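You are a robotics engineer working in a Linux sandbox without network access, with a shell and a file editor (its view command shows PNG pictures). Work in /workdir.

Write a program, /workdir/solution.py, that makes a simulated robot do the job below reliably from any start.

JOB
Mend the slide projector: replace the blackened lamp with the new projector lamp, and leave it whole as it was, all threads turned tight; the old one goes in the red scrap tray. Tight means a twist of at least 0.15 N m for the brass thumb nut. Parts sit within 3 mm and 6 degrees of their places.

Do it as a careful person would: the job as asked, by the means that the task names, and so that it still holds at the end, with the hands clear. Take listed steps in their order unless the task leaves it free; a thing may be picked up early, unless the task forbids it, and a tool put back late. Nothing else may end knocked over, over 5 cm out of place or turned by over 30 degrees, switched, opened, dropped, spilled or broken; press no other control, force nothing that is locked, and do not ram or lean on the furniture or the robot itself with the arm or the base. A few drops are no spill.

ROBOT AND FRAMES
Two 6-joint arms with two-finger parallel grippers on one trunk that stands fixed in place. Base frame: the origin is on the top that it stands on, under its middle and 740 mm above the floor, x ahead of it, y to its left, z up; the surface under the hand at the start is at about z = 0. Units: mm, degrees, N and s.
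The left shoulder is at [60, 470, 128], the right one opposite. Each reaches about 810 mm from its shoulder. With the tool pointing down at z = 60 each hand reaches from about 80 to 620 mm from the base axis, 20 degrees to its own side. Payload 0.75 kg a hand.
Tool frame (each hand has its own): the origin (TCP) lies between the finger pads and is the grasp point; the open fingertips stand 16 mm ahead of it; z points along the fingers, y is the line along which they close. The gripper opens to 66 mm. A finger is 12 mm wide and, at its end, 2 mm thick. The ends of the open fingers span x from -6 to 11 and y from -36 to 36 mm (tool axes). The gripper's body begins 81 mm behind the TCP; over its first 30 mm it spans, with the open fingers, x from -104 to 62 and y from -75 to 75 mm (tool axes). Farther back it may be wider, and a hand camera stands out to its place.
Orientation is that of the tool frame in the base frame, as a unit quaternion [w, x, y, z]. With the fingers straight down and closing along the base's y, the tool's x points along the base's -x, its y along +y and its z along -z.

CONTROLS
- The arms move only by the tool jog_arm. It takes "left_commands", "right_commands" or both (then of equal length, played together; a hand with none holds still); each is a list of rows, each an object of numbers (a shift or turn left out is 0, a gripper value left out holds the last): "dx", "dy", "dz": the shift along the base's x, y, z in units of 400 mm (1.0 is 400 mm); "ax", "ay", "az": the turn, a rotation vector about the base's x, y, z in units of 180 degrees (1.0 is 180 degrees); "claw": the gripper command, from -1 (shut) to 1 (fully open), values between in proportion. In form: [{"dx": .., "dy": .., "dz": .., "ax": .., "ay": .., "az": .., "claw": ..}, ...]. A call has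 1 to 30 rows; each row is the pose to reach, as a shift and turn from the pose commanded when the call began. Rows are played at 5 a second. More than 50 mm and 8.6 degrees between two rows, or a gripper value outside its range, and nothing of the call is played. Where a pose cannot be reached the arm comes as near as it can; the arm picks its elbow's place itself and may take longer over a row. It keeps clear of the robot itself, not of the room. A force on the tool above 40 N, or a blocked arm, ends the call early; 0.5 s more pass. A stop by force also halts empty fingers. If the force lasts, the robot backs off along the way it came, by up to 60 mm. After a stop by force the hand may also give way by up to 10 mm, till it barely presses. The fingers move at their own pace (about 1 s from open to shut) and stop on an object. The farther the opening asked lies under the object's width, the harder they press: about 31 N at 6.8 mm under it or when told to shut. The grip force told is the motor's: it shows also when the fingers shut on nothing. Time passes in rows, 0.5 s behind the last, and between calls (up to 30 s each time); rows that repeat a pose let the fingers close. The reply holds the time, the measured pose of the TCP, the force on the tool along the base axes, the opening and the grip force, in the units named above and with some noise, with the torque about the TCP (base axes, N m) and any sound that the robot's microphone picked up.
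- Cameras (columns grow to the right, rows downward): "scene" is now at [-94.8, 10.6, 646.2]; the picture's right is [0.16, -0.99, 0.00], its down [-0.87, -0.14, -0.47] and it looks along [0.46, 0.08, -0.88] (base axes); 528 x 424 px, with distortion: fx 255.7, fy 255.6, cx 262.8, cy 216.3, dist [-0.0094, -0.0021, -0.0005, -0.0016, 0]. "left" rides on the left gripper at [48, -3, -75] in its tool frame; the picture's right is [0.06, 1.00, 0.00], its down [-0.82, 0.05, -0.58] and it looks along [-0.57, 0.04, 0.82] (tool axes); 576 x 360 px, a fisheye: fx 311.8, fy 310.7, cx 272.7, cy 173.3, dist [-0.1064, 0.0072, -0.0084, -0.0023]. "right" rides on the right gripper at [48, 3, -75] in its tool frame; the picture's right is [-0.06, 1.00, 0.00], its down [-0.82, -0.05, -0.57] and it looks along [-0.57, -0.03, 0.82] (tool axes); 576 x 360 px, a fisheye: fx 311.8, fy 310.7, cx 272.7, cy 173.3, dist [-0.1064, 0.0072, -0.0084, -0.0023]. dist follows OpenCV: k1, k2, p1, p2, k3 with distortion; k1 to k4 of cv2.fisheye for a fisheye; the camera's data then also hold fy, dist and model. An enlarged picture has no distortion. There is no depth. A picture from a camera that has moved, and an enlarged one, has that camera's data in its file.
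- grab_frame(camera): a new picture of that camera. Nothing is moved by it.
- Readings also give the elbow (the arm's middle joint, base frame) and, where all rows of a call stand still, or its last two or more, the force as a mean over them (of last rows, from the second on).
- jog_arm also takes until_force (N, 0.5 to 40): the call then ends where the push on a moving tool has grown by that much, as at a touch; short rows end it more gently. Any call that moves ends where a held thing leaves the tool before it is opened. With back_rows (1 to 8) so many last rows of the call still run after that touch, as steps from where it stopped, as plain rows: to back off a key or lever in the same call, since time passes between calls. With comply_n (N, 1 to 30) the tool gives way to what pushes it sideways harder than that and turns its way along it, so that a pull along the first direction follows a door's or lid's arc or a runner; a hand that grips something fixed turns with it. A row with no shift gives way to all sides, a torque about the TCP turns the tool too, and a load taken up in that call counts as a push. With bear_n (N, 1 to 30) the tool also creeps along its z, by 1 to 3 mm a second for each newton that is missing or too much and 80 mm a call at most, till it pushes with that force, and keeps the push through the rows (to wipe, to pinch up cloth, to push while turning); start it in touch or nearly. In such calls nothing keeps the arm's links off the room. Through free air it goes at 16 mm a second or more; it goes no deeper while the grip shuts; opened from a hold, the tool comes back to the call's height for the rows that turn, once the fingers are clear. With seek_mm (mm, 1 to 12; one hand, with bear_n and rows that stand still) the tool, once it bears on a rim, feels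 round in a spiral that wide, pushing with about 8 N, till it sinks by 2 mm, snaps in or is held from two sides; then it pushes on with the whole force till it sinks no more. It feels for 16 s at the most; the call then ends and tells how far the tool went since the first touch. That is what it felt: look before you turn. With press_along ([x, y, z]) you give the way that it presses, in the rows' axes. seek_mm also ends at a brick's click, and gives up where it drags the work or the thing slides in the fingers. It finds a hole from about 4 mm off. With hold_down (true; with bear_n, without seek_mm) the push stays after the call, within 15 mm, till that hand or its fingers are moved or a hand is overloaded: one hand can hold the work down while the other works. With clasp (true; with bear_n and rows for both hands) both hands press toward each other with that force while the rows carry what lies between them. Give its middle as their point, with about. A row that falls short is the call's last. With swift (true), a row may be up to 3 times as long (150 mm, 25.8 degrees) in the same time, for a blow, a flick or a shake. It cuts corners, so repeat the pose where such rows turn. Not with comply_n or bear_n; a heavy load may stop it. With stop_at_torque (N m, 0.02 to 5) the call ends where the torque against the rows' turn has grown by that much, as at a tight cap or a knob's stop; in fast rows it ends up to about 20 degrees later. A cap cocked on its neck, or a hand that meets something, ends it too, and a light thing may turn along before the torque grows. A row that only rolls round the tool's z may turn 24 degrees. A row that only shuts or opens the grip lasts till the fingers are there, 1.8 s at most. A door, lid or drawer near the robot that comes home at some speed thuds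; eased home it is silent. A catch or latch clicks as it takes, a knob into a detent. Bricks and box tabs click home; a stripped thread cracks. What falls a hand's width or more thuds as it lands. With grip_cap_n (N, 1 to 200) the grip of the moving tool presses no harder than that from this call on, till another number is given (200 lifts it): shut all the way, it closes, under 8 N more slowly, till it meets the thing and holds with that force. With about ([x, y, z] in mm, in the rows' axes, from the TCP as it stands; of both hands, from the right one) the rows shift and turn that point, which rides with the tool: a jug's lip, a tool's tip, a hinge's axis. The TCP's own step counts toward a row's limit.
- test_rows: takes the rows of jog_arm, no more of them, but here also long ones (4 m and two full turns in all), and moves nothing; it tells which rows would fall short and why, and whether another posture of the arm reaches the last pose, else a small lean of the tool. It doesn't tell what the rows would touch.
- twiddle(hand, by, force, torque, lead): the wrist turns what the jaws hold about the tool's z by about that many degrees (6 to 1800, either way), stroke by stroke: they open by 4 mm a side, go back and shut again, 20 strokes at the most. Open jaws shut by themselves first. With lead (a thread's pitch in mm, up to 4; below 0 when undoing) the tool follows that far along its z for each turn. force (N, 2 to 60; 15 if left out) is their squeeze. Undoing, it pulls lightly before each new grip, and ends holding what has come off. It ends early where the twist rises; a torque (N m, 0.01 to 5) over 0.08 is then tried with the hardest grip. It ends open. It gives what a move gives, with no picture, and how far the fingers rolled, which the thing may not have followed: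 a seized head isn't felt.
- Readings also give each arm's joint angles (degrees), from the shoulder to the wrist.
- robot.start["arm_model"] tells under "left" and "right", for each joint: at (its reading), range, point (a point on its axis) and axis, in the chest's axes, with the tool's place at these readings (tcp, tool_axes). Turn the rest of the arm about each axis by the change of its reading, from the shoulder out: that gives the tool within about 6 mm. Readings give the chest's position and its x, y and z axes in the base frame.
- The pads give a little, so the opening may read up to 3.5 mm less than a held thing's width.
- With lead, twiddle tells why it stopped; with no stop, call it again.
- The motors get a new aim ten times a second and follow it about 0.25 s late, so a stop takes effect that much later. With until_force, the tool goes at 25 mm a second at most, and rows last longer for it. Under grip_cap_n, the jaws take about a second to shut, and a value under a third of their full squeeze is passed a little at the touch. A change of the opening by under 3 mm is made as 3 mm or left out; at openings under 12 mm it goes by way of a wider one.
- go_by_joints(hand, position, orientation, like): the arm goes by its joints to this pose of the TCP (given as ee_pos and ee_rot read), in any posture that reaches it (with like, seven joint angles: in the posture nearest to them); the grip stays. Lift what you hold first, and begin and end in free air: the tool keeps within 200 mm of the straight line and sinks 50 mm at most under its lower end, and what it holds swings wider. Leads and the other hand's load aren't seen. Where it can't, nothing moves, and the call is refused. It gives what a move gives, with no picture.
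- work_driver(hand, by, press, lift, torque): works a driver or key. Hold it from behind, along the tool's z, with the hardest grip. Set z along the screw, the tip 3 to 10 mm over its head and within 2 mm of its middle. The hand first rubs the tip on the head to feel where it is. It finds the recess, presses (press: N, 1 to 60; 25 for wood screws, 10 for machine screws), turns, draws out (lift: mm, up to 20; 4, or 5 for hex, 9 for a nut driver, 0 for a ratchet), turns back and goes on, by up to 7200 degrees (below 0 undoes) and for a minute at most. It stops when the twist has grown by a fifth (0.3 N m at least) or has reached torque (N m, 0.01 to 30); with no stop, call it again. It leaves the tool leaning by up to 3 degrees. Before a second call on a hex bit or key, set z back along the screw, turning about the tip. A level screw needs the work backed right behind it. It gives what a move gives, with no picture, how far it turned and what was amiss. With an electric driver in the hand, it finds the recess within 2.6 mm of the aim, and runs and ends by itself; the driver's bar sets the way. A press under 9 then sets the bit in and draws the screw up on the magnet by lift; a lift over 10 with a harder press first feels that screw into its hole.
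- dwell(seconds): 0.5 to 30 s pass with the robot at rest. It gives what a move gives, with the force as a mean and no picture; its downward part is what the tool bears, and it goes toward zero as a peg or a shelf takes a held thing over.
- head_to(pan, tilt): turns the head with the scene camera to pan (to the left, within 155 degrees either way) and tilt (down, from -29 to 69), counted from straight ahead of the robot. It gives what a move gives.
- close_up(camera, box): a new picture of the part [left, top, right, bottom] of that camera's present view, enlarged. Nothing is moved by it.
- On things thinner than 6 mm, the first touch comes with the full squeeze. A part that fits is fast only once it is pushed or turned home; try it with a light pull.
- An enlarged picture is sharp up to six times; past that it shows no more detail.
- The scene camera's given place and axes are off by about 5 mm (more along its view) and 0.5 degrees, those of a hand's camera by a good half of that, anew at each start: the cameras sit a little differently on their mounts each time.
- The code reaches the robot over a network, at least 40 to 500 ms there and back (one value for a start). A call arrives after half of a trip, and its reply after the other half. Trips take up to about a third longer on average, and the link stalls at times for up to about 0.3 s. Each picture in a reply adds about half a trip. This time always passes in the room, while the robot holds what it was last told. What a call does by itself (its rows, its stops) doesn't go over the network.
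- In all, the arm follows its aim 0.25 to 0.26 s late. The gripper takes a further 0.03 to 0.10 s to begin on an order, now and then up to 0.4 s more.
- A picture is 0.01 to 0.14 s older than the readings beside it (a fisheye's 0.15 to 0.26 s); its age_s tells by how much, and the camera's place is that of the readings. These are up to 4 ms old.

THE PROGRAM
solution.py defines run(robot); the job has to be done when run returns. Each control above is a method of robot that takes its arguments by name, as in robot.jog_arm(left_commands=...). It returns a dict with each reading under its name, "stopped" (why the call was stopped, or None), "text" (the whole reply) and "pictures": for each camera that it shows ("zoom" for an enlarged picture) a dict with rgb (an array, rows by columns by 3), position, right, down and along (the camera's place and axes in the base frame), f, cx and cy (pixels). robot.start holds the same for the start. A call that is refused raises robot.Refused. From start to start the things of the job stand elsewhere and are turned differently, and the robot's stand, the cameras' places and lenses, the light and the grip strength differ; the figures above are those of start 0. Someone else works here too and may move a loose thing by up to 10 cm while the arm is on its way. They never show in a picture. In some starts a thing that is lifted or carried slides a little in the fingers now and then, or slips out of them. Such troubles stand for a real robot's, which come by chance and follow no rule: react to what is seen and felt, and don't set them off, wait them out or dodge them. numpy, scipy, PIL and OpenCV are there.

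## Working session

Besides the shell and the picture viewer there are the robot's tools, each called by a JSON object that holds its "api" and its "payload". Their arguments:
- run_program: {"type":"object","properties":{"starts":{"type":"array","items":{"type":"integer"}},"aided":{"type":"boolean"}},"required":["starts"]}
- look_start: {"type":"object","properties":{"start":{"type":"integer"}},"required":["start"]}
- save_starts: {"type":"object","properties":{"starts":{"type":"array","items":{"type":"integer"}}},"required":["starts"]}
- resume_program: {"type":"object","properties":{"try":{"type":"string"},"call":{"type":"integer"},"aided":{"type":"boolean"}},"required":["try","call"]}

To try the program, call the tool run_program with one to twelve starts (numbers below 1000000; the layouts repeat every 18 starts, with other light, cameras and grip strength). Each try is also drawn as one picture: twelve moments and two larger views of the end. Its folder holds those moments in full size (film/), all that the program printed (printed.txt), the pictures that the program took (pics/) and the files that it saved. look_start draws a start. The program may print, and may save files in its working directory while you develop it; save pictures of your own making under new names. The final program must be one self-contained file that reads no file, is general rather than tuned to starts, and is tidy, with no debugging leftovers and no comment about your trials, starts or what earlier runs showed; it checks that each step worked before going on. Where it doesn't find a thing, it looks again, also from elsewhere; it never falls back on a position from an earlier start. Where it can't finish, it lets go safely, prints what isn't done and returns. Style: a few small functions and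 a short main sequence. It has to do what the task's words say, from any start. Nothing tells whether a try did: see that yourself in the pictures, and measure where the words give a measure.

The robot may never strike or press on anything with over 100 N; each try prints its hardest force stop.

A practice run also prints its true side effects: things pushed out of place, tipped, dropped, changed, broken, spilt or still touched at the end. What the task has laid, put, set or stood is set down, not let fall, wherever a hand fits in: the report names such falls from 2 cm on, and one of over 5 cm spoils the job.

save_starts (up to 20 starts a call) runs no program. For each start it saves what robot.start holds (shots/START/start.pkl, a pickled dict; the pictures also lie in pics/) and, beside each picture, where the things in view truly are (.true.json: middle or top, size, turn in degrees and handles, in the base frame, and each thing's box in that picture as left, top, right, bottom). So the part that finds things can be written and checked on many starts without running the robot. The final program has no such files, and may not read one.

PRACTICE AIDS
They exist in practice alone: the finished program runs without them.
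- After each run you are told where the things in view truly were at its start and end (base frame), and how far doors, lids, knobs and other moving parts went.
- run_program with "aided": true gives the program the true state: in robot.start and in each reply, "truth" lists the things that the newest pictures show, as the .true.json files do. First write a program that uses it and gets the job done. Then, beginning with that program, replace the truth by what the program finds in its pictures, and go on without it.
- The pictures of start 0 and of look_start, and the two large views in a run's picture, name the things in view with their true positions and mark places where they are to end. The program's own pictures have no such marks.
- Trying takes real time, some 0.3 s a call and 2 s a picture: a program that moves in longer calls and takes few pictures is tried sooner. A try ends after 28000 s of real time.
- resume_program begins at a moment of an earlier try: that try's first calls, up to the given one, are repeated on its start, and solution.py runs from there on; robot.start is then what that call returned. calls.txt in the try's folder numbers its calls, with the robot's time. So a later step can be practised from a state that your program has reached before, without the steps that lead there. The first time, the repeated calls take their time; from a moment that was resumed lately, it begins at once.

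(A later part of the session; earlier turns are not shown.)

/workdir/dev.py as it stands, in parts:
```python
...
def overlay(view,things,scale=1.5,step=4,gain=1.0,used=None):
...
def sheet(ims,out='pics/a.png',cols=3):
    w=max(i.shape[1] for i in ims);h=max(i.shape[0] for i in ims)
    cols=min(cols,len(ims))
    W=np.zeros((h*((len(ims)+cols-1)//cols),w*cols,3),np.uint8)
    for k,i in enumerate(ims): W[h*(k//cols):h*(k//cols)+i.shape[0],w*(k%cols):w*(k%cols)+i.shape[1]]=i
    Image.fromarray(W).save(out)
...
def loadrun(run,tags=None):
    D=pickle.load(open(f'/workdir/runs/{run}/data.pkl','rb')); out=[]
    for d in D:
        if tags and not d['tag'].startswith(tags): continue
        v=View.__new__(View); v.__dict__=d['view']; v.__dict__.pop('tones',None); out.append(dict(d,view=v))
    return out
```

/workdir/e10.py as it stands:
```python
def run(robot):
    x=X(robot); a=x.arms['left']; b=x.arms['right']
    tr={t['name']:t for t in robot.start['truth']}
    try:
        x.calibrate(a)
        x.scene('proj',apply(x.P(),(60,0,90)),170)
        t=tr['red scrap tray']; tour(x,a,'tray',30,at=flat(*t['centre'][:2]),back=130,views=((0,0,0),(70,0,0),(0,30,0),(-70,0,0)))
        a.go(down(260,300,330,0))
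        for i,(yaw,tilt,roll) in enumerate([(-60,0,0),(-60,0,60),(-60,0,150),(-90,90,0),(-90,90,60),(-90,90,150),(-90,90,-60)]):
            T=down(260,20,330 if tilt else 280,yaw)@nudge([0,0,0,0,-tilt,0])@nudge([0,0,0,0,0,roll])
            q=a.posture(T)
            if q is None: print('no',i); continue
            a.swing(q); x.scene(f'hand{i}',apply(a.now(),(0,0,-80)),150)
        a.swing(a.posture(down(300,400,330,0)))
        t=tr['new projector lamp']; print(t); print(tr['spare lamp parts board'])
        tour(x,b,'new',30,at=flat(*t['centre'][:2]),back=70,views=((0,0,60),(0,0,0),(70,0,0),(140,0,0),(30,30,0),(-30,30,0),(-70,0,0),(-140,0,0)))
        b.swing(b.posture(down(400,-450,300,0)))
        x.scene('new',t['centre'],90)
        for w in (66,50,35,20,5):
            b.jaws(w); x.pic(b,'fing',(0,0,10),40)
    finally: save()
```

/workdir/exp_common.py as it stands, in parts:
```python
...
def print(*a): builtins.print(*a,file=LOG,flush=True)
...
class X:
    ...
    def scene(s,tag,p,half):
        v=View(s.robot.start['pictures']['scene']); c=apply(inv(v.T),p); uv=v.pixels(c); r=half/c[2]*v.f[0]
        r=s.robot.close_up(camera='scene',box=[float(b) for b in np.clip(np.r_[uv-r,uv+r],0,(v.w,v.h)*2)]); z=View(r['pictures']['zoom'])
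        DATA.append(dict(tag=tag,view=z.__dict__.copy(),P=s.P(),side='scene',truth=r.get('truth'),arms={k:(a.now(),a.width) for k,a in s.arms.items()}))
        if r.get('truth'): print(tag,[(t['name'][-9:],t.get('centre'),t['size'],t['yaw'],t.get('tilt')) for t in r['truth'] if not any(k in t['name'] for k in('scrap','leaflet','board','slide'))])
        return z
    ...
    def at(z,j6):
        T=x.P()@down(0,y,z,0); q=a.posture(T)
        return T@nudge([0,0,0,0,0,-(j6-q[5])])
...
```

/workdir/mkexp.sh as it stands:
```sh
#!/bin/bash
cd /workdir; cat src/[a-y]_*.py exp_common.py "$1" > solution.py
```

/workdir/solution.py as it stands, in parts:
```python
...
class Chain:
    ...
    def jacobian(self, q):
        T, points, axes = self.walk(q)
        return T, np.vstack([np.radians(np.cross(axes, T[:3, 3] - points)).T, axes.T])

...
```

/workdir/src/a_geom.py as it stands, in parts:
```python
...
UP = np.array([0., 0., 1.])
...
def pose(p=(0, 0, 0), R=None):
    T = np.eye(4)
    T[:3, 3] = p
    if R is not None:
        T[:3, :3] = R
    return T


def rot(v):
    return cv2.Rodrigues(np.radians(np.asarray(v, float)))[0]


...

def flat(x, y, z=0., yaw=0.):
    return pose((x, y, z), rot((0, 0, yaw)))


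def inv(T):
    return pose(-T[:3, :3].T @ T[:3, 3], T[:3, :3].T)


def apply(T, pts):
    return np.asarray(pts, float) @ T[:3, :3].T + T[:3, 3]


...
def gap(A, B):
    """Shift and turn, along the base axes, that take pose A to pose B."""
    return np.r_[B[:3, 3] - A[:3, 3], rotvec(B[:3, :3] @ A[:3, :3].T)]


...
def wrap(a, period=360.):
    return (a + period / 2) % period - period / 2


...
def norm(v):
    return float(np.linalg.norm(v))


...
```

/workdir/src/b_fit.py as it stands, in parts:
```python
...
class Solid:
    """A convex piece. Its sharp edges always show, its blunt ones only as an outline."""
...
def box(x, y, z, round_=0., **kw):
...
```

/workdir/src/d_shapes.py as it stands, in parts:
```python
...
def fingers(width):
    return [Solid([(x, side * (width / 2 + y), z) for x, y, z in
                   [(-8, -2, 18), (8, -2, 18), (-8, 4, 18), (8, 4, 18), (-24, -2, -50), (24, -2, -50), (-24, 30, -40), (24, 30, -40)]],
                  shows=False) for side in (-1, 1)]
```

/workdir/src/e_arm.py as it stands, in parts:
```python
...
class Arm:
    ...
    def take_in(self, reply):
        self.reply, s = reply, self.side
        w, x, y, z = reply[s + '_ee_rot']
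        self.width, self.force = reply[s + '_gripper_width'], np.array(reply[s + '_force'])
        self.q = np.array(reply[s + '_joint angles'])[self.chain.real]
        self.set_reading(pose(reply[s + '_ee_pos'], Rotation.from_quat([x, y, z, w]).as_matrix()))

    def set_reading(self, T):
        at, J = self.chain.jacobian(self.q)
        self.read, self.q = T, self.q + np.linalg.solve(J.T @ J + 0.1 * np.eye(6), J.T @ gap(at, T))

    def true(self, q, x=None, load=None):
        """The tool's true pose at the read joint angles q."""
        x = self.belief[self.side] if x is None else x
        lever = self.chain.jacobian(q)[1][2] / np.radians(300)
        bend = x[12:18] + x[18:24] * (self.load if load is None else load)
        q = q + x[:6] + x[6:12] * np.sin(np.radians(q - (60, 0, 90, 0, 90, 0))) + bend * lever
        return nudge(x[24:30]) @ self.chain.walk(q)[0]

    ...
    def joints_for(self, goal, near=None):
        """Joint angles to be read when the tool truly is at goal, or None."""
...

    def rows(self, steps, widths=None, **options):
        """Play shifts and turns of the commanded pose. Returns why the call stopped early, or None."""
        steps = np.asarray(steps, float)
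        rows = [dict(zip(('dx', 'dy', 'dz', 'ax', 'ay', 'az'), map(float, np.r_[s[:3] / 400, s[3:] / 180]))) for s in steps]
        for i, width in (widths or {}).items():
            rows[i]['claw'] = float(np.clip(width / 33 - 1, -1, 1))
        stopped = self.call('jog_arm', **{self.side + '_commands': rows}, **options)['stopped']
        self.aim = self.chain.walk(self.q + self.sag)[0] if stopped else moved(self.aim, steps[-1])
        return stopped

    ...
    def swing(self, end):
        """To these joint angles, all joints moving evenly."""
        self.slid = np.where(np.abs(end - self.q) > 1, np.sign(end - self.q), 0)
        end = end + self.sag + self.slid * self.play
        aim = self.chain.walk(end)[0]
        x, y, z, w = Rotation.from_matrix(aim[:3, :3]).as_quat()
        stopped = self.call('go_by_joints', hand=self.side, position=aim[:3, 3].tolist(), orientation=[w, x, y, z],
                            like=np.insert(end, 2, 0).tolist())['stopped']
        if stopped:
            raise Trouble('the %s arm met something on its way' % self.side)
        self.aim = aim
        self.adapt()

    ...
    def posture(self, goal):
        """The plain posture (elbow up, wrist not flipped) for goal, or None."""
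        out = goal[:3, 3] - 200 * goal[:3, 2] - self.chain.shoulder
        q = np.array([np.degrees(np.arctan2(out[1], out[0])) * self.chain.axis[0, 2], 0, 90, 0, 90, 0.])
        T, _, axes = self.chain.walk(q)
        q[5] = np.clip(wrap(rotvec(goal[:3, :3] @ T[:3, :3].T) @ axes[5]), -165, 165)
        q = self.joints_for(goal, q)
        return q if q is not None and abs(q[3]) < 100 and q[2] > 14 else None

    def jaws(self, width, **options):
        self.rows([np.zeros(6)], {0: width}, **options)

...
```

View /workdir/pics/a.png

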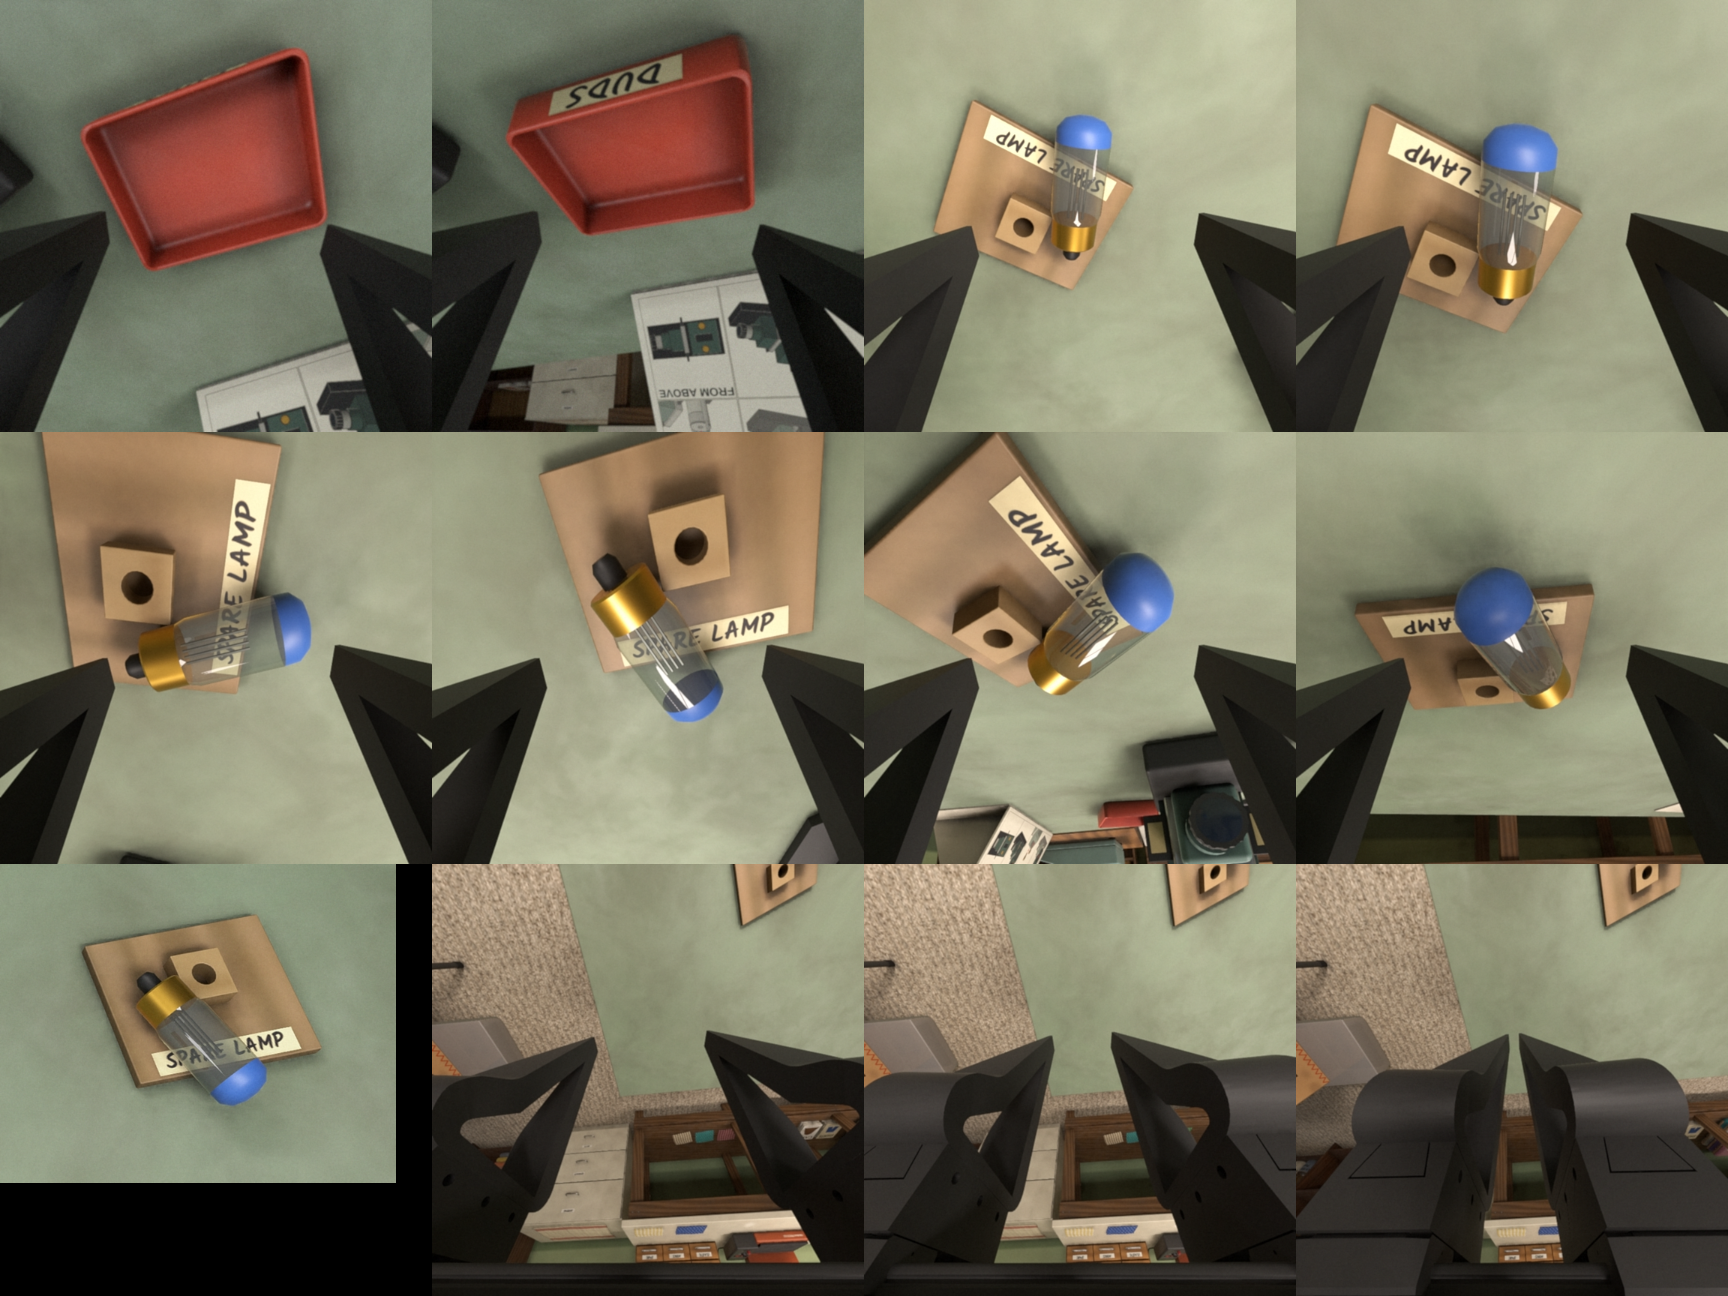

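```bash
cd /workdir
cat > src/c_kin.py <<'E'


# ---------------------------------------------------------------- the arms' geometry

class Chain:
    """An arm's six joints: waist, shoulder, elbow, and a wrist whose three axes meet in a point."""

    def __init__(self, start, side):
        m = start['arm_model'][side]
        self.real = [0, 1, 3, 4, 5, 6]
        at, self.range, point = (np.array(m[k])[self.real] for k in ('at', 'range', 'point'))
        upper = point[2] - point[1]
        self.shoulder = point[1] + (0, 0, round(start['chest position'][2]))
        self.upper, self.fore, self.hand = norm(upper), norm(point[4] - point[2]), norm(m['tcp'] - point[4])
        self.lean = np.degrees(np.arctan2(norm(upper[:2]), upper[2])) * np.sign(upper[0]) - at[1]

    def links(self, q):
        """The tool's pose and the frames of upper arm and forearm; q may hold many sets of angles."""
        waist = spin(2, -q[..., 0])
        upper, fore = waist @ spin(1, q[..., 1] + self.lean), waist @ spin(1, q[..., 1] + q[..., 2])
        upper[..., :3, 3] = self.shoulder
        fore[..., :3, 3] = self.shoulder + self.upper * upper[..., :3, 2]
        wrist = spin(2, -q[..., 3]) @ spin(1, q[..., 4]) @ spin(2, -q[..., 5])
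        return fore @ pose(self.fore * UP) @ wrist @ pose(self.hand * UP), upper, fore

    def tool(self, q):
        return self.links(q)[0]

    def postures(self, goal):
        """The joint angles, elbow up, that put the tool at goal: none, one or two sets."""
        out = goal[:3, 3] - self.hand * goal[:3, 2] - self.shoulder
        far = norm(out)
        if not 150 < far < self.upper + self.fore:
            return []
        waist, slope = np.degrees([np.arctan2(out[1], out[0]), np.arccos(out[2] / far)])
        up, down = (np.degrees(np.arccos((a * a + far * far - b * b) / (2 * a * far)))
                    for a, b in ((self.upper, self.fore), (self.fore, self.upper)))
        M = (spin(2, waist) @ spin(1, slope + down)).T @ goal
        a, b, c = np.degrees([np.arctan2(M[1, 2], M[0, 2]), np.arccos(np.clip(M[2, 2], -1, 1)), np.arctan2(M[2, 1], -M[2, 0])])
        sets = [np.r_[-waist, slope - up - self.lean, up + down + self.lean, wrap(np.array(w))]
                for w in ((-a, b, -c), (180 - a, -b, 180 - c))]
        return [q for q in sets if np.all((q >= self.range[:, 0]) & (q <= self.range[:, 1]))]

    def solve(self, goal, near):
        return min(self.postures(goal), key=lambda q: norm(q - near), default=None)
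E
python3 - <<'E'
s=open('/workdir/src/a_geom.py').read()
s=s.replace('''def flat(x, y, z=0., yaw=0.):
    return pose((x, y, z), rot((0, 0, yaw)))
''','''def spin(axis, angle):
    """Turns about x, y or z (0, 1, 2), for one angle or many."""
    i, j, a = (axis + 1) % 3, (axis + 2) % 3, np.radians(angle)
    T = np.zeros(np.shape(a) + (4, 4)) + np.eye(4)
    T[..., i, i], T[..., i, j], T[..., j, i], T[..., j, j] = np.cos(a), -np.sin(a), np.sin(a), np.cos(a)
    return T


def flat(x, y, z=0., yaw=0.):
    return pose((x, y, z)) @ spin(2, yaw)
''')
open('/workdir/src/a_geom.py','w').write(s)
E
python3 - <<'E'
from dev import *
for n in (0,3,8,10,16):
  S=pickle.load(open(f'shots/{n}/start.pkl','rb'))
  for side in('left','right'):
    c=Chain(S,side); q=np.array(S[side+'_joint angles'])[c.real]; w,x,y,z=S[side+'_ee_rot']
    T=pose(S[side+'_ee_pos'],Rotation.from_quat([x,y,z,w]).as_matrix())
    print(n,side,c.shoulder,round(c.upper,1),round(c.fore,1),round(c.hand,1),round(c.lean,2),gap(c.tool(q),T),c.solve(T,q)-q, np.array(S['arm_model'][side]['axis'])[[0,3,4,6]][:,[0,1,2]].round(1).tolist() if n==0 else '')
for i in range(18):
    t={t['name']:t for t in json.load(open(glob.glob(f'shots/{i}/pics/*scene.true.json')[0]))} if 1 else 0
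    l,b=t['new projector lamp'],t['spare lamp parts board']
    print(i,l['centre'],l['tilt'],apply(inv(flat(*b['centre'][:2],0,b['yaw'])),l['centre']),wrap(l['yaw']-b['yaw']),b['centre'],t['red scrap tray']['centre'],t['red scrap tray']['yaw'],t.get('projector leaflet',{}).get('centre'),t.get('projector leaflet',{}).get('yaw'))
E
```

```text
0 left [ 60. 470. 128.] 305.9 299.9 199.7 11.23 [ 0.44  0.24 -0.   -0.04 -0.04  0.  ] [-0.08  0.04 -0.05  0.03 -0.05 -0.07] [[0.0, 0.0, -1.0], [0.1, 1.0, 0.0], [-1.0, 0.1, -0.3], [0.0, -0.0, 1.0]]
0 right [  60. -470.  128.] 305.9 300.0 199.8 11.23 [ 0.24  0.82  0.08  0.01 -0.1   0.84] [-0.2  -0.01 -0.01  0.   -0.08  0.65] [[0.0, 0.0, 1.0], [-0.0, 1.0, 0.0], [1.0, 0.0, 0.3], [-0.0, -0.0, -1.0]]
3 left [ 60. 470. 128.] 305.9 300.0 199.7 11.23 [ 0.31 -0.14  0.12  0.01 -0.09 -0.03] [ 0.02  0.03 -0.07 -0.08 -0.02 -0.04] 
3 right [  60. -470.  128.] 305.9 300.0 199.7 11.23 [ -0.33 826.93  -0.52   4.84  -0.02   0.92] [-122.47   -0.15    0.4     0.04   -0.22 -121.58] 
8 left [ 60. 470. 128.] 305.9 300.0 199.7 11.22 [ 0.1   0.27  0.1   0.03 -0.13  0.05] [ 0.03 -0.07  0.08 -0.14 -0.04  0.03] 
8 right [  60. -470.  128.] 305.9 299.9 199.7 11.22 [  0.13 601.86   0.16  -1.64  -0.02   0.44] [-100.39    0.02   -0.07   -0.01   -0.    -99.97] 
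10 left [ 60. 470. 128.] 305.9 300.0 199.7 11.23 [ 0.34  0.29 -0.08 -0.01 -0.08  0.13] [-0.08  0.01  0.01  0.02 -0.1   0.05] 
10 right [  60. -470.  128.] 305.9 300.0 199.7 11.23 [ -0.03 370.03  -0.42  -1.17   0.12   0.32] [-73.74   0.02   0.06  -0.09  -0.01 -73.45] 
16 left [ 60. 470. 128.] 305.9 300.0 199.7 11.23 [-0.08 -0.15  0.29 -0.02 -0.01 -0.04] [ 0.02  0.14 -0.32 -0.    0.16 -0.03] 
16 right [  60. -470.  128.] 305.9 300.0 199.7 11.23 [ -0.04 522.42  -0.13  -1.57  -0.11   0.47] [-98.26  -0.05   0.09  -0.09  -0.08 -97.83] Traceback (most recent call last):
  File "<stdin>", line 9, in <module>
TypeError: string indices must be integers, not 'str'
```

```bash
cd /workdir && python3 - <<'E'
s=open('/workdir/src/c_kin.py').read()
s=s.replace('''        upper = point[2] - point[1]
''','''        self.sense = np.where([1, 0, 0, 1, 0, 1], -np.sign(m['axis'][0][2]), 1)     # the right arm counts mirrored
        upper = point[2] - point[1]
''')
s=s.replace('''    def postures(self''','''    def rises(self, q):
        """How far the tool rises for a degree of each joint: the lever of its weight."""
        return (self.tool(q + 0.5 * np.eye(6)) - self.tool(q - 0.5 * np.eye(6)))[:, 2, 3]

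    def postures(self''')
open('/workdir/src/c_kin.py','w').write(s)
s=open('/workdir/src/e_arm.py').read()
s=s.replace("np.array(reply[s + '_joint angles'])[self.chain.real]","np.array(reply[s + '_joint angles'])[self.chain.real] * self.chain.sense")
a=s.index("        at, J = self.chain.jacobian(self.q)\n        self.read");b=s.index("    def true(")
s=s[:a]+"        self.read, self.q = T, self.chain.near(T, self.q)\n\n"+s[b:]
a=s.index("        at, J = self.chain.jacobian(self.q)\n        q = self.q +");b=s.index("    def rows(")
s=s[:a]+"        return self.chain.near(self.aim, self.q)\n\n"+s[b:]
s=s.replace("self.chain.jacobian(q)[1][2] / np.radians(300)","self.chain.rises(q) / np.radians(300)")
import re
s=re.sub(r"self\.chain\.walk\(([^()]*)\)\[0\]",r"self.chain.tool(\1)",s)
s=s.replace("np.insert(end, 2, 0)","np.insert(end * self.chain.sense, 2, 0)")
a=s.index('        """The plain posture');b=s.index("    def jaws(")
s=s[:a]+'''        q=[q for q in self.chain.postures(goal) if abs(q[3])<100]
        return self.joints_for(goal,q[0]) if q else None

'''+s[b:]
open('/workdir/src/e_arm.py','w').write(s)
open('/workdir/src/c_kin.py','a').write('''
    def near(self, goal, q):
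        """The joint angles for a pose close to that of q."""
        at = self.tool(q)
        J = np.array([gap(at, T) for T in self.tool(q + 0.1 * np.eye(6))]).T / 0.1
        for _ in range(2):
            q = q + np.linalg.solve(J.T @ J + 0.003 * np.eye(6), J.T @ gap(self.tool(q), goal))
        return q
''')
E
grep -n "walk\|jacobian" src/*.py exp_common.py; head -c 600 shots/0/pics/*scene.true.json; python3 - <<'E'
from dev import *
for i in range(18):
    j=json.load(open(glob.glob(f'shots/{i}/pics/*scene.true.json')[0])); j=[v for v in j.values() if isinstance(v,list)][0] if isinstance(j,dict) else j
    t={t['name']:t for t in j}
    l,b=t['new projector lamp'],t['spare lamp parts board']
    print(i,l['centre'],l['tilt'],apply(inv(flat(*b['centre'][:2],0,b['yaw'])),l['centre']).round(),wrap(l['yaw']-b['yaw']),b['centre'][:2],t['red scrap tray']['centre'][:2],t['red scrap tray']['yaw'],t.get('projector leaflet',{}).get('centre'),t.get('projector leaflet',{}).get('yaw'))
E
sed -i 's/down(260,20,330 if tilt else 280,yaw)/down(260,60,300 if tilt else 270,yaw)/' e10.py; python3 - <<'E'
s=open('/workdir/e10.py').read()
a=s.index("        t=tr['red");b=s.index("        for i,(yaw")
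s=s[:a]+s[b:]
a=s.index("        a.swing(a.posture(down(300,400");b=s.index("    finally")
s=s[:a]+s[b:]
s=s.replace("(-90,90,0),(-90,90,60),(-90,90,150),(-90,90,-60)","(-90,80,0),(-90,80,45),(-90,80,135),(-90,80,-45),(-90,80,-135),(-90,40,-45)").replace("300 if tilt","360 if tilt")
open('/workdir/e10.py','w').write(s)
E
./mkexp.sh e10.py
```

```text
{"time_s": 0.0, "things": [{"name": "slide projector", "centre": [149.0, 99.0, 87.0], "size": [250.0, 150.0, 174.0], "yaw": -87.0, "tilt": 0, "foot_top_z": [0.0, 174.0], "box": [189, 203, 292, 274]}, {"name": "lamp hood", "centre": [146.0, 164.0, 107.0], "size": [94.0, 106.0, 145.0], "yaw": -87.0, "tilt": 0, "foot_top_z": [34.0, 179.0], "box": [179, 194, 237, 263]}, {"name": "new projector lamp", "centre": [234.0, -230.0, 24.0], "size": [32.0, 32.0, 87.0], "yaw": -48.0, "tilt": 90, "foot_top_z": [7.0, 41.0], "box": [358, 220, 385, 248]}, {"name": "brass thumb nut", "centre": [108.0, 163.0, 1780 [234.0, -230.0, 24.0] 90 [-22. -28.  24.] 21.0 [268.0, -240.0] [260.0, 330.0] -104.0 [563.0, 394.0, 133.0] -96.0
1 [196.0, -228.0, 24.0] 90 [-26.  36.  24.] -53.0 [169.0, -263.0] [173.0, 290.0] -111.0 [555.0, 399.0, 133.0] -96.0
2 [270.0, -278.0, 24.0] 90 [41. 28. 24.] 168.0 [233.0, -244.0] [224.0, 345.0] -68.0 [543.0, 413.0, 133.0] -89.0
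3 [92.0, -307.0, 24.0] 90 [ 30. -19.  24.] -62.0 [117.0, -282.0] [70.0, 252.0] -116.0 [407.0, 361.0, 133.0] -88.0Traceback (most recent call last):
  File "<stdin>", line 6, in <module>
KeyError: 'red scrap tray'
```

{"api": "run_program", "payload": {"starts": [0], "aided": true}}

```text
start 0: the program ran to its end; ended at 44 s after 31 calls; force stops 0; side effects: none; picture: runs/015_start0/film.png
truly, at the start (base frame, mm): slide projector middle [149.0, 99.0, 87.0], turned -87.0 degrees; lamp hood middle [146.0, 164.0, 107.0], turned -87.0 degrees; new projector lamp middle [234.0, -230.0, 24.0], turned -48.0 degrees; brass thumb nut middle [108.0, 163.0, 178.0], turned -87.0 degrees; brass thumb nut middle [184.0, 166.0, 178.0], turned -87.0 degrees; scrap top [260.0, 330.0, 4.0], turned -104.0 degrees; projector leaflet middle [563.0, 394.0, 133.0], turned -96.0 degrees; red scrap tray middle [260.0, 330.0, 15.0], turned -104.0 degrees; spare lamp parts board middle [268.0, -240.0, 11.0], turned -69.0 degrees
truly, at the end (base frame, mm): slide projector middle [149.0, 99.0, 87.0], turned -87.0 degrees; lamp hood middle [146.0, 164.0, 107.0], turned -87.0 degrees; new projector lamp middle [234.0, -230.0, 24.0], turned -48.0 degrees; brass thumb nut middle [108.0, 163.0, 178.0], turned -87.0 degrees; brass thumb nut middle [184.0, 166.0, 178.0], turned -87.0 degrees; scrap top [260.0, 330.0, 4.0], turned -104.0 degrees; spare lamp parts board middle [268.0, -240.0, 11.0], turned -69.0 degrees; red scrap tray middle [260.0, 330.0, 15.0], turned -104.0 degrees
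```

```bash
cd /workdir && cat >> dev.py <<'E'
def truth(i):
    t={}
    for x in json.load(open(glob.glob(f'/workdir/shots/{i}/pics/*scene.true.json')[0]))['things']:
        n=x['name']; k='tray' if 'tray' in n else 'board' if 'board' in n else 'lamp' if n.startswith('new') else 'hood' if 'hood' in n else 'leaflet' if 'leaflet' in n else n
        t[k]=x
    return t
E
python3 - <<'E'
from dev import *
for i in range(18):
    t=truth(i); l,b=t['lamp'],t['board']; r=t.get('tray',t.get('scrap'))
    print(i,l['centre'],l['tilt'],apply(inv(flat(*b['centre'][:2],0,b['yaw'])),l['centre']).round(),wrap(l['yaw']-b['yaw']),b['centre'][:2],r.get('centre',r.get('top'))[:2],r['yaw'],t.get('leaflet',{}).get('centre'),t.get('leaflet',{}).get('yaw'))
D=loadrun('015_start0')
print([d['tag'] for d in D])
ims=[]
B=[box((-104,62),(-75,75),(-111,-81))]
for d in D:
    if d['tag'].startswith('hand'):
        T,w=d['arms']['left']; ims.append(overlay(d['view'],[(B,inv(d['view'].T)@T),([Solid(s.pts) for s in fingers(w)],inv(d['view'].T)@T)],1.2,9,1.8))
sheet(ims,'pics/a.png',3)
E
```

```text
0 [234.0, -230.0, 24.0] 90 [-22. -28.  24.] 21.0 [268.0, -240.0] [260.0, 330.0] -104.0 [563.0, 394.0, 133.0] -96.0
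1 [196.0, -228.0, 24.0] 90 [-26.  36.  24.] -53.0 [169.0, -263.0] [173.0, 290.0] -111.0 [555.0, 399.0, 133.0] -96.0
2 [270.0, -278.0, 24.0] 90 [41. 28. 24.] 168.0 [233.0, -244.0] [224.0, 345.0] -68.0 [543.0, 413.0, 133.0] -89.0
3 [92.0, -307.0, 24.0] 90 [ 30. -19.  24.] -62.0 [117.0, -282.0] [70.0, 252.0] -116.0 [407.0, 361.0, 133.0] -88.0
4 [353.0, 182.0, 24.0] 90 [-23. -37.  24.] 23.0 [352.0, 226.0] [-4.0, -202.0] 49.0 None None
5 [174.0, -249.0, 22.0] 101 [-24. -55.  22.] -37.0 [226.0, -279.0] [154.0, 310.0] -72.0 [497.0, 395.0, 133.0] -87.0
6 [275.0, -318.0, 24.0] 90 [31. 40. 24.] -118.0 [243.0, -279.0] [203.0, 387.0] -119.0 None None
7 [165.0, -312.0, 24.0] 90 [37. 28. 24.] 168.0 [145.0, -270.0] [105.0, 289.0] -129.0 [469.0, 402.0, 133.0] -95.0
8 [316.0, 172.0, 16.0] 90 [-158.  -80.   16.] -148.0 [442.0, 297.0] [41.0, -166.0] 72.0 None None
9 [489.0, 305.0, 24.0] 90 [33. 16. 24.] -174.0 [483.0, 269.0] [25.0, -204.0] 26.0 None None
10 [203.0, 292.0, 24.0] 90 [ 43. -14.  24.] -19.0 [202.0, 247.0] [224.0, -307.0] 59.0 None None
11 [335.0, 381.0, 16.0] 90 [ 47. 150.  16.] -116.0 [433.0, 258.0] [61.0, -152.0] 82.0 None None
12 [109.0, 261.0, 24.0] 90 [ 20. -22.  24.] -82.0 [80.0, 252.0] [155.0, -295.0] 56.0 None None
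13 [417.0, 273.0, 24.0] 90 [-37.  34.  24.] -31.0 [467.0, 273.0] [20.0, -179.0] 42.0 None None
14 [428.0, 285.0, 24.0] 90 [-14.  44.  24.] -54.0 [459.0, 251.0] [31.0, -219.0] 9.0 None None
15 [268.0, -227.0, 24.0] 90 [-18. -28.  24.] -82.0 [301.0, -228.0] [332.0, 326.0] -62.0 [612.0, 389.0, 133.0] -83.0
16 [103.0, -280.0, 24.0] 90 [-25. -20.  24.] 37.0 [111.0, -311.0] [51.0, 254.0] -85.0 [389.0, 338.0, 133.0] -93.0
17 [177.0, -152.0, 16.0] 90 [-164.  -25.   16.] 5.0 [233.0, -308.0] [226.0, 348.0] -114.0 [550.0, 386.0, 133.0] -98.0
['cal0', 'cal1', 'cal2', 'cal3', 'cal4', 'proj', 'hand0', 'hand1', 'hand2', 'hand3', 'hand4', 'hand5', 'hand6', 'hand7', 'hand8']
```

View /workdir/pics/a.png

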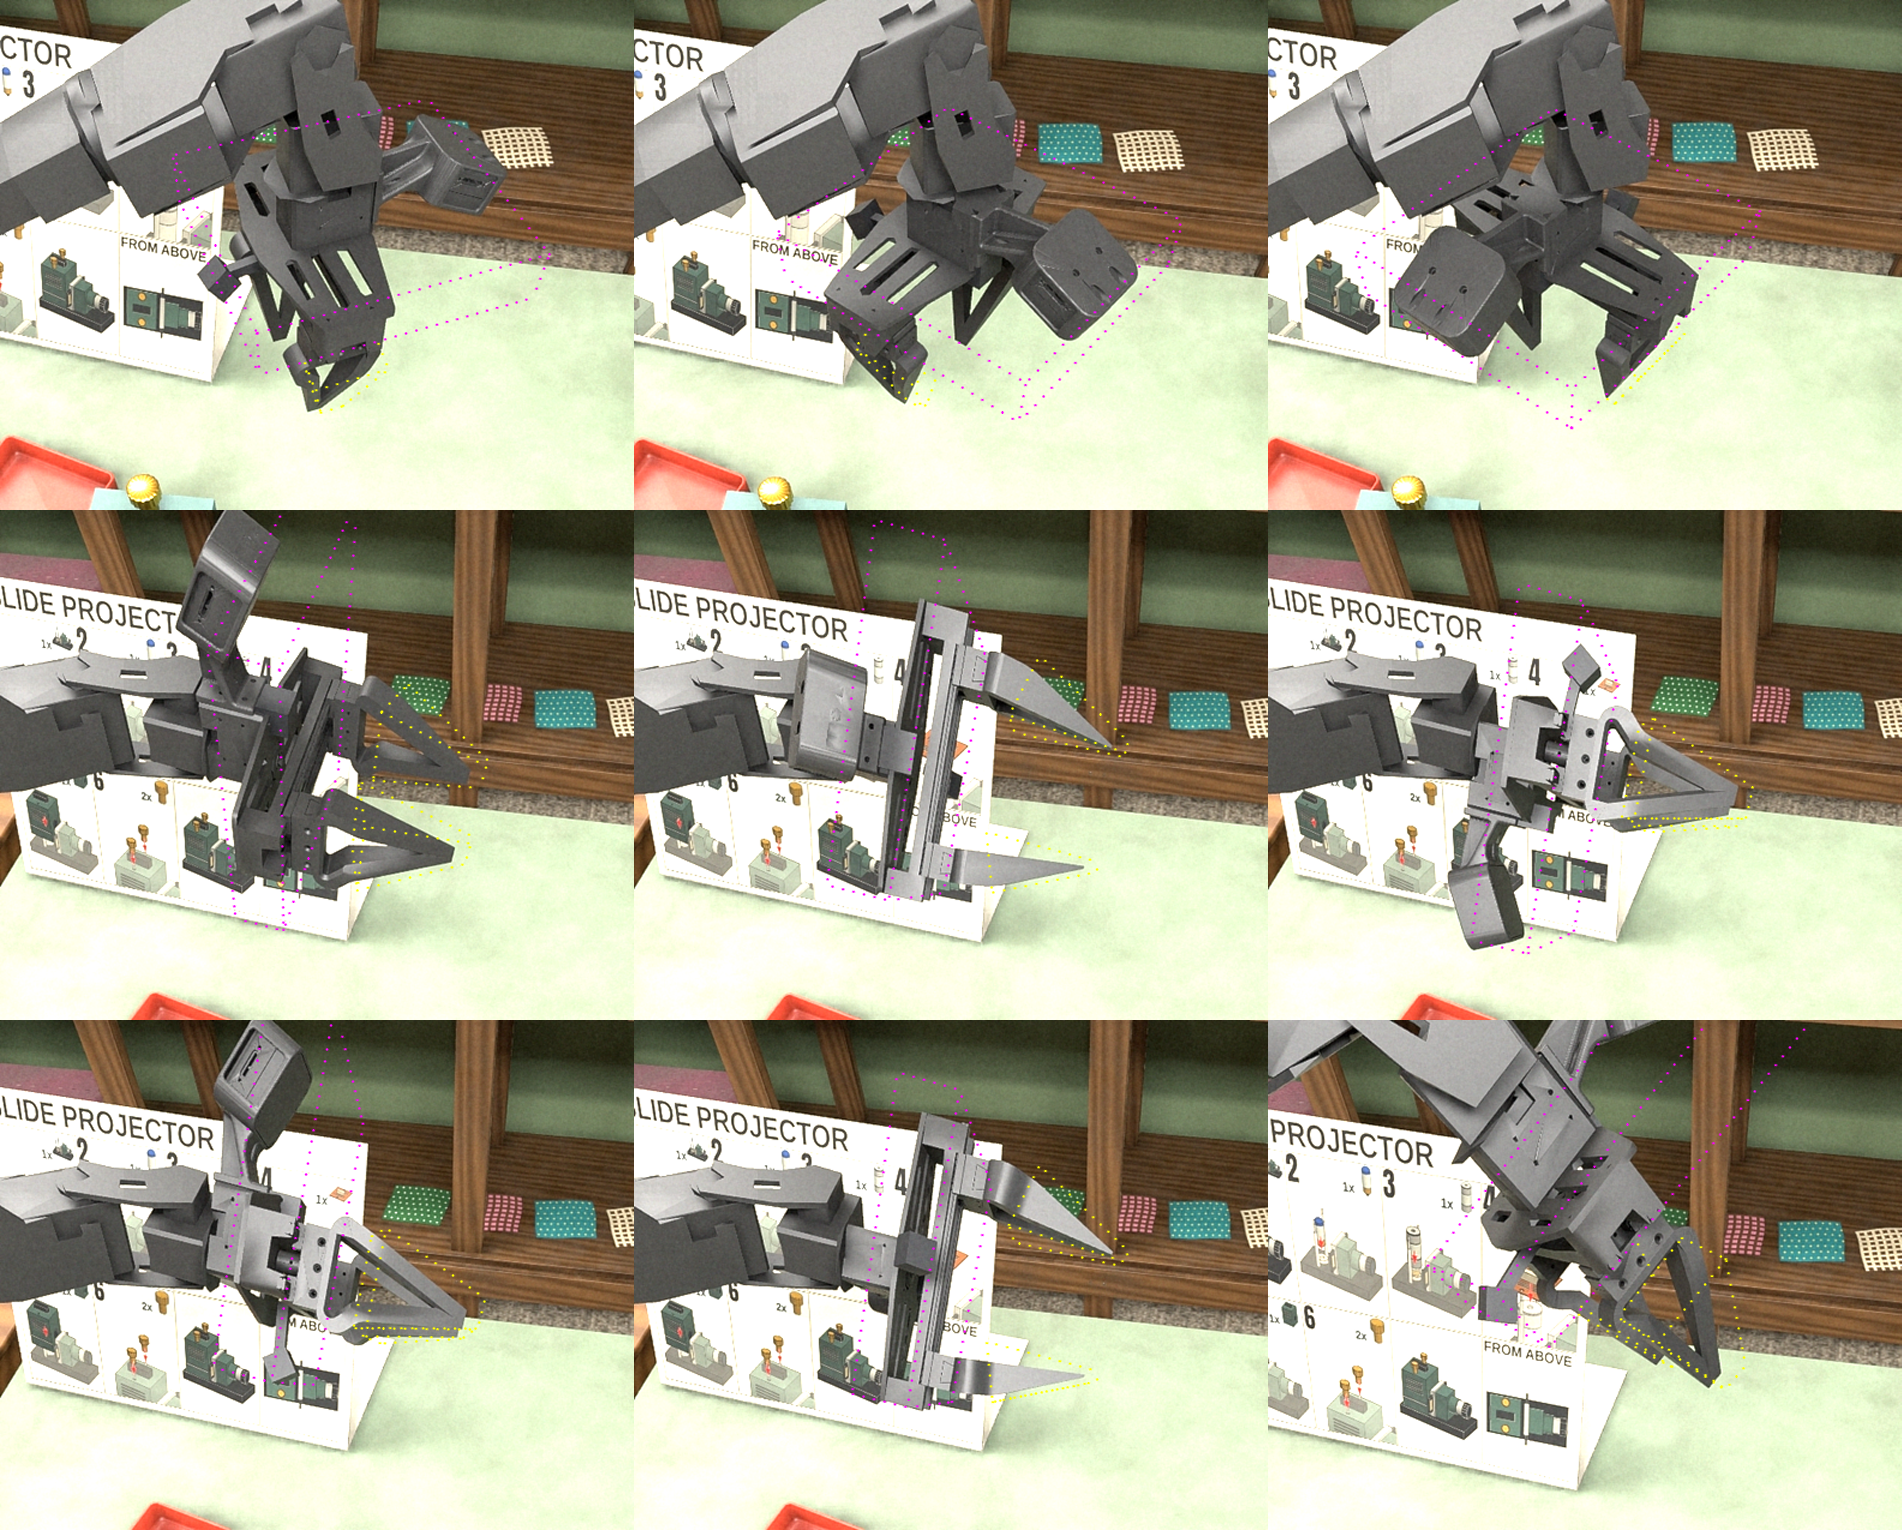

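```bash
cd /workdir && cat > m3.py <<'E'
from batool import *
HAND=[box((-22,24),(-75,75),(-112,-78)),box((-28,28),(-32,32),(-230,-105)),box((-106,-20),(-24,24),(-140,-92)),box((20,62),(-10,10),(-100,-70))]
D=dict(tx1=8,tx0=-5,ty0=0,ty1=2.3,tz=16,rx1=31,rx0=-26,ry0=2,ry1=21,rz=-50)
def fing(d,w,**kw):
    g=type('o',(),d)
    pts=[(x,y,g.tz) for x in(g.tx0,g.tx1) for y in(g.ty0,g.ty1)]+[(x,y,z) for x in(g.rx0,g.rx1) for y in(g.ry0,g.ry1) for z in(g.rz,-78)]
    return [Solid([(x,s*(w/2+y),z) for x,y,z in pts],**kw) for s in(-1,1)]
if __name__=='__main__':
    ims=[]
    R=loadrun('015_start0')
    for d in R:
        if d['tag'] in('hand4','hand5','hand6'):
            T,w=d['arms']['left']; ims.append(overlay(d['view'],[(HAND,inv(d['view'].T)@T),(fing(D,w),inv(d['view'].T)@T)],1.09,7,1.8))
    R=loadrun('010_start0')+loadrun('012_start0')
    for d in [R[0],R[4],R[-4]]+loadrun('014_start0',('fing',))[1::2]+loadrun('014_start0',('new0',)):
        ims.append(overlay(d['view'],[(fing(D,d['w']),inv(d['mount']))],1,7,2.5))
    sheet(ims)
E
python3 m3.py
```

```text
(no output)
```

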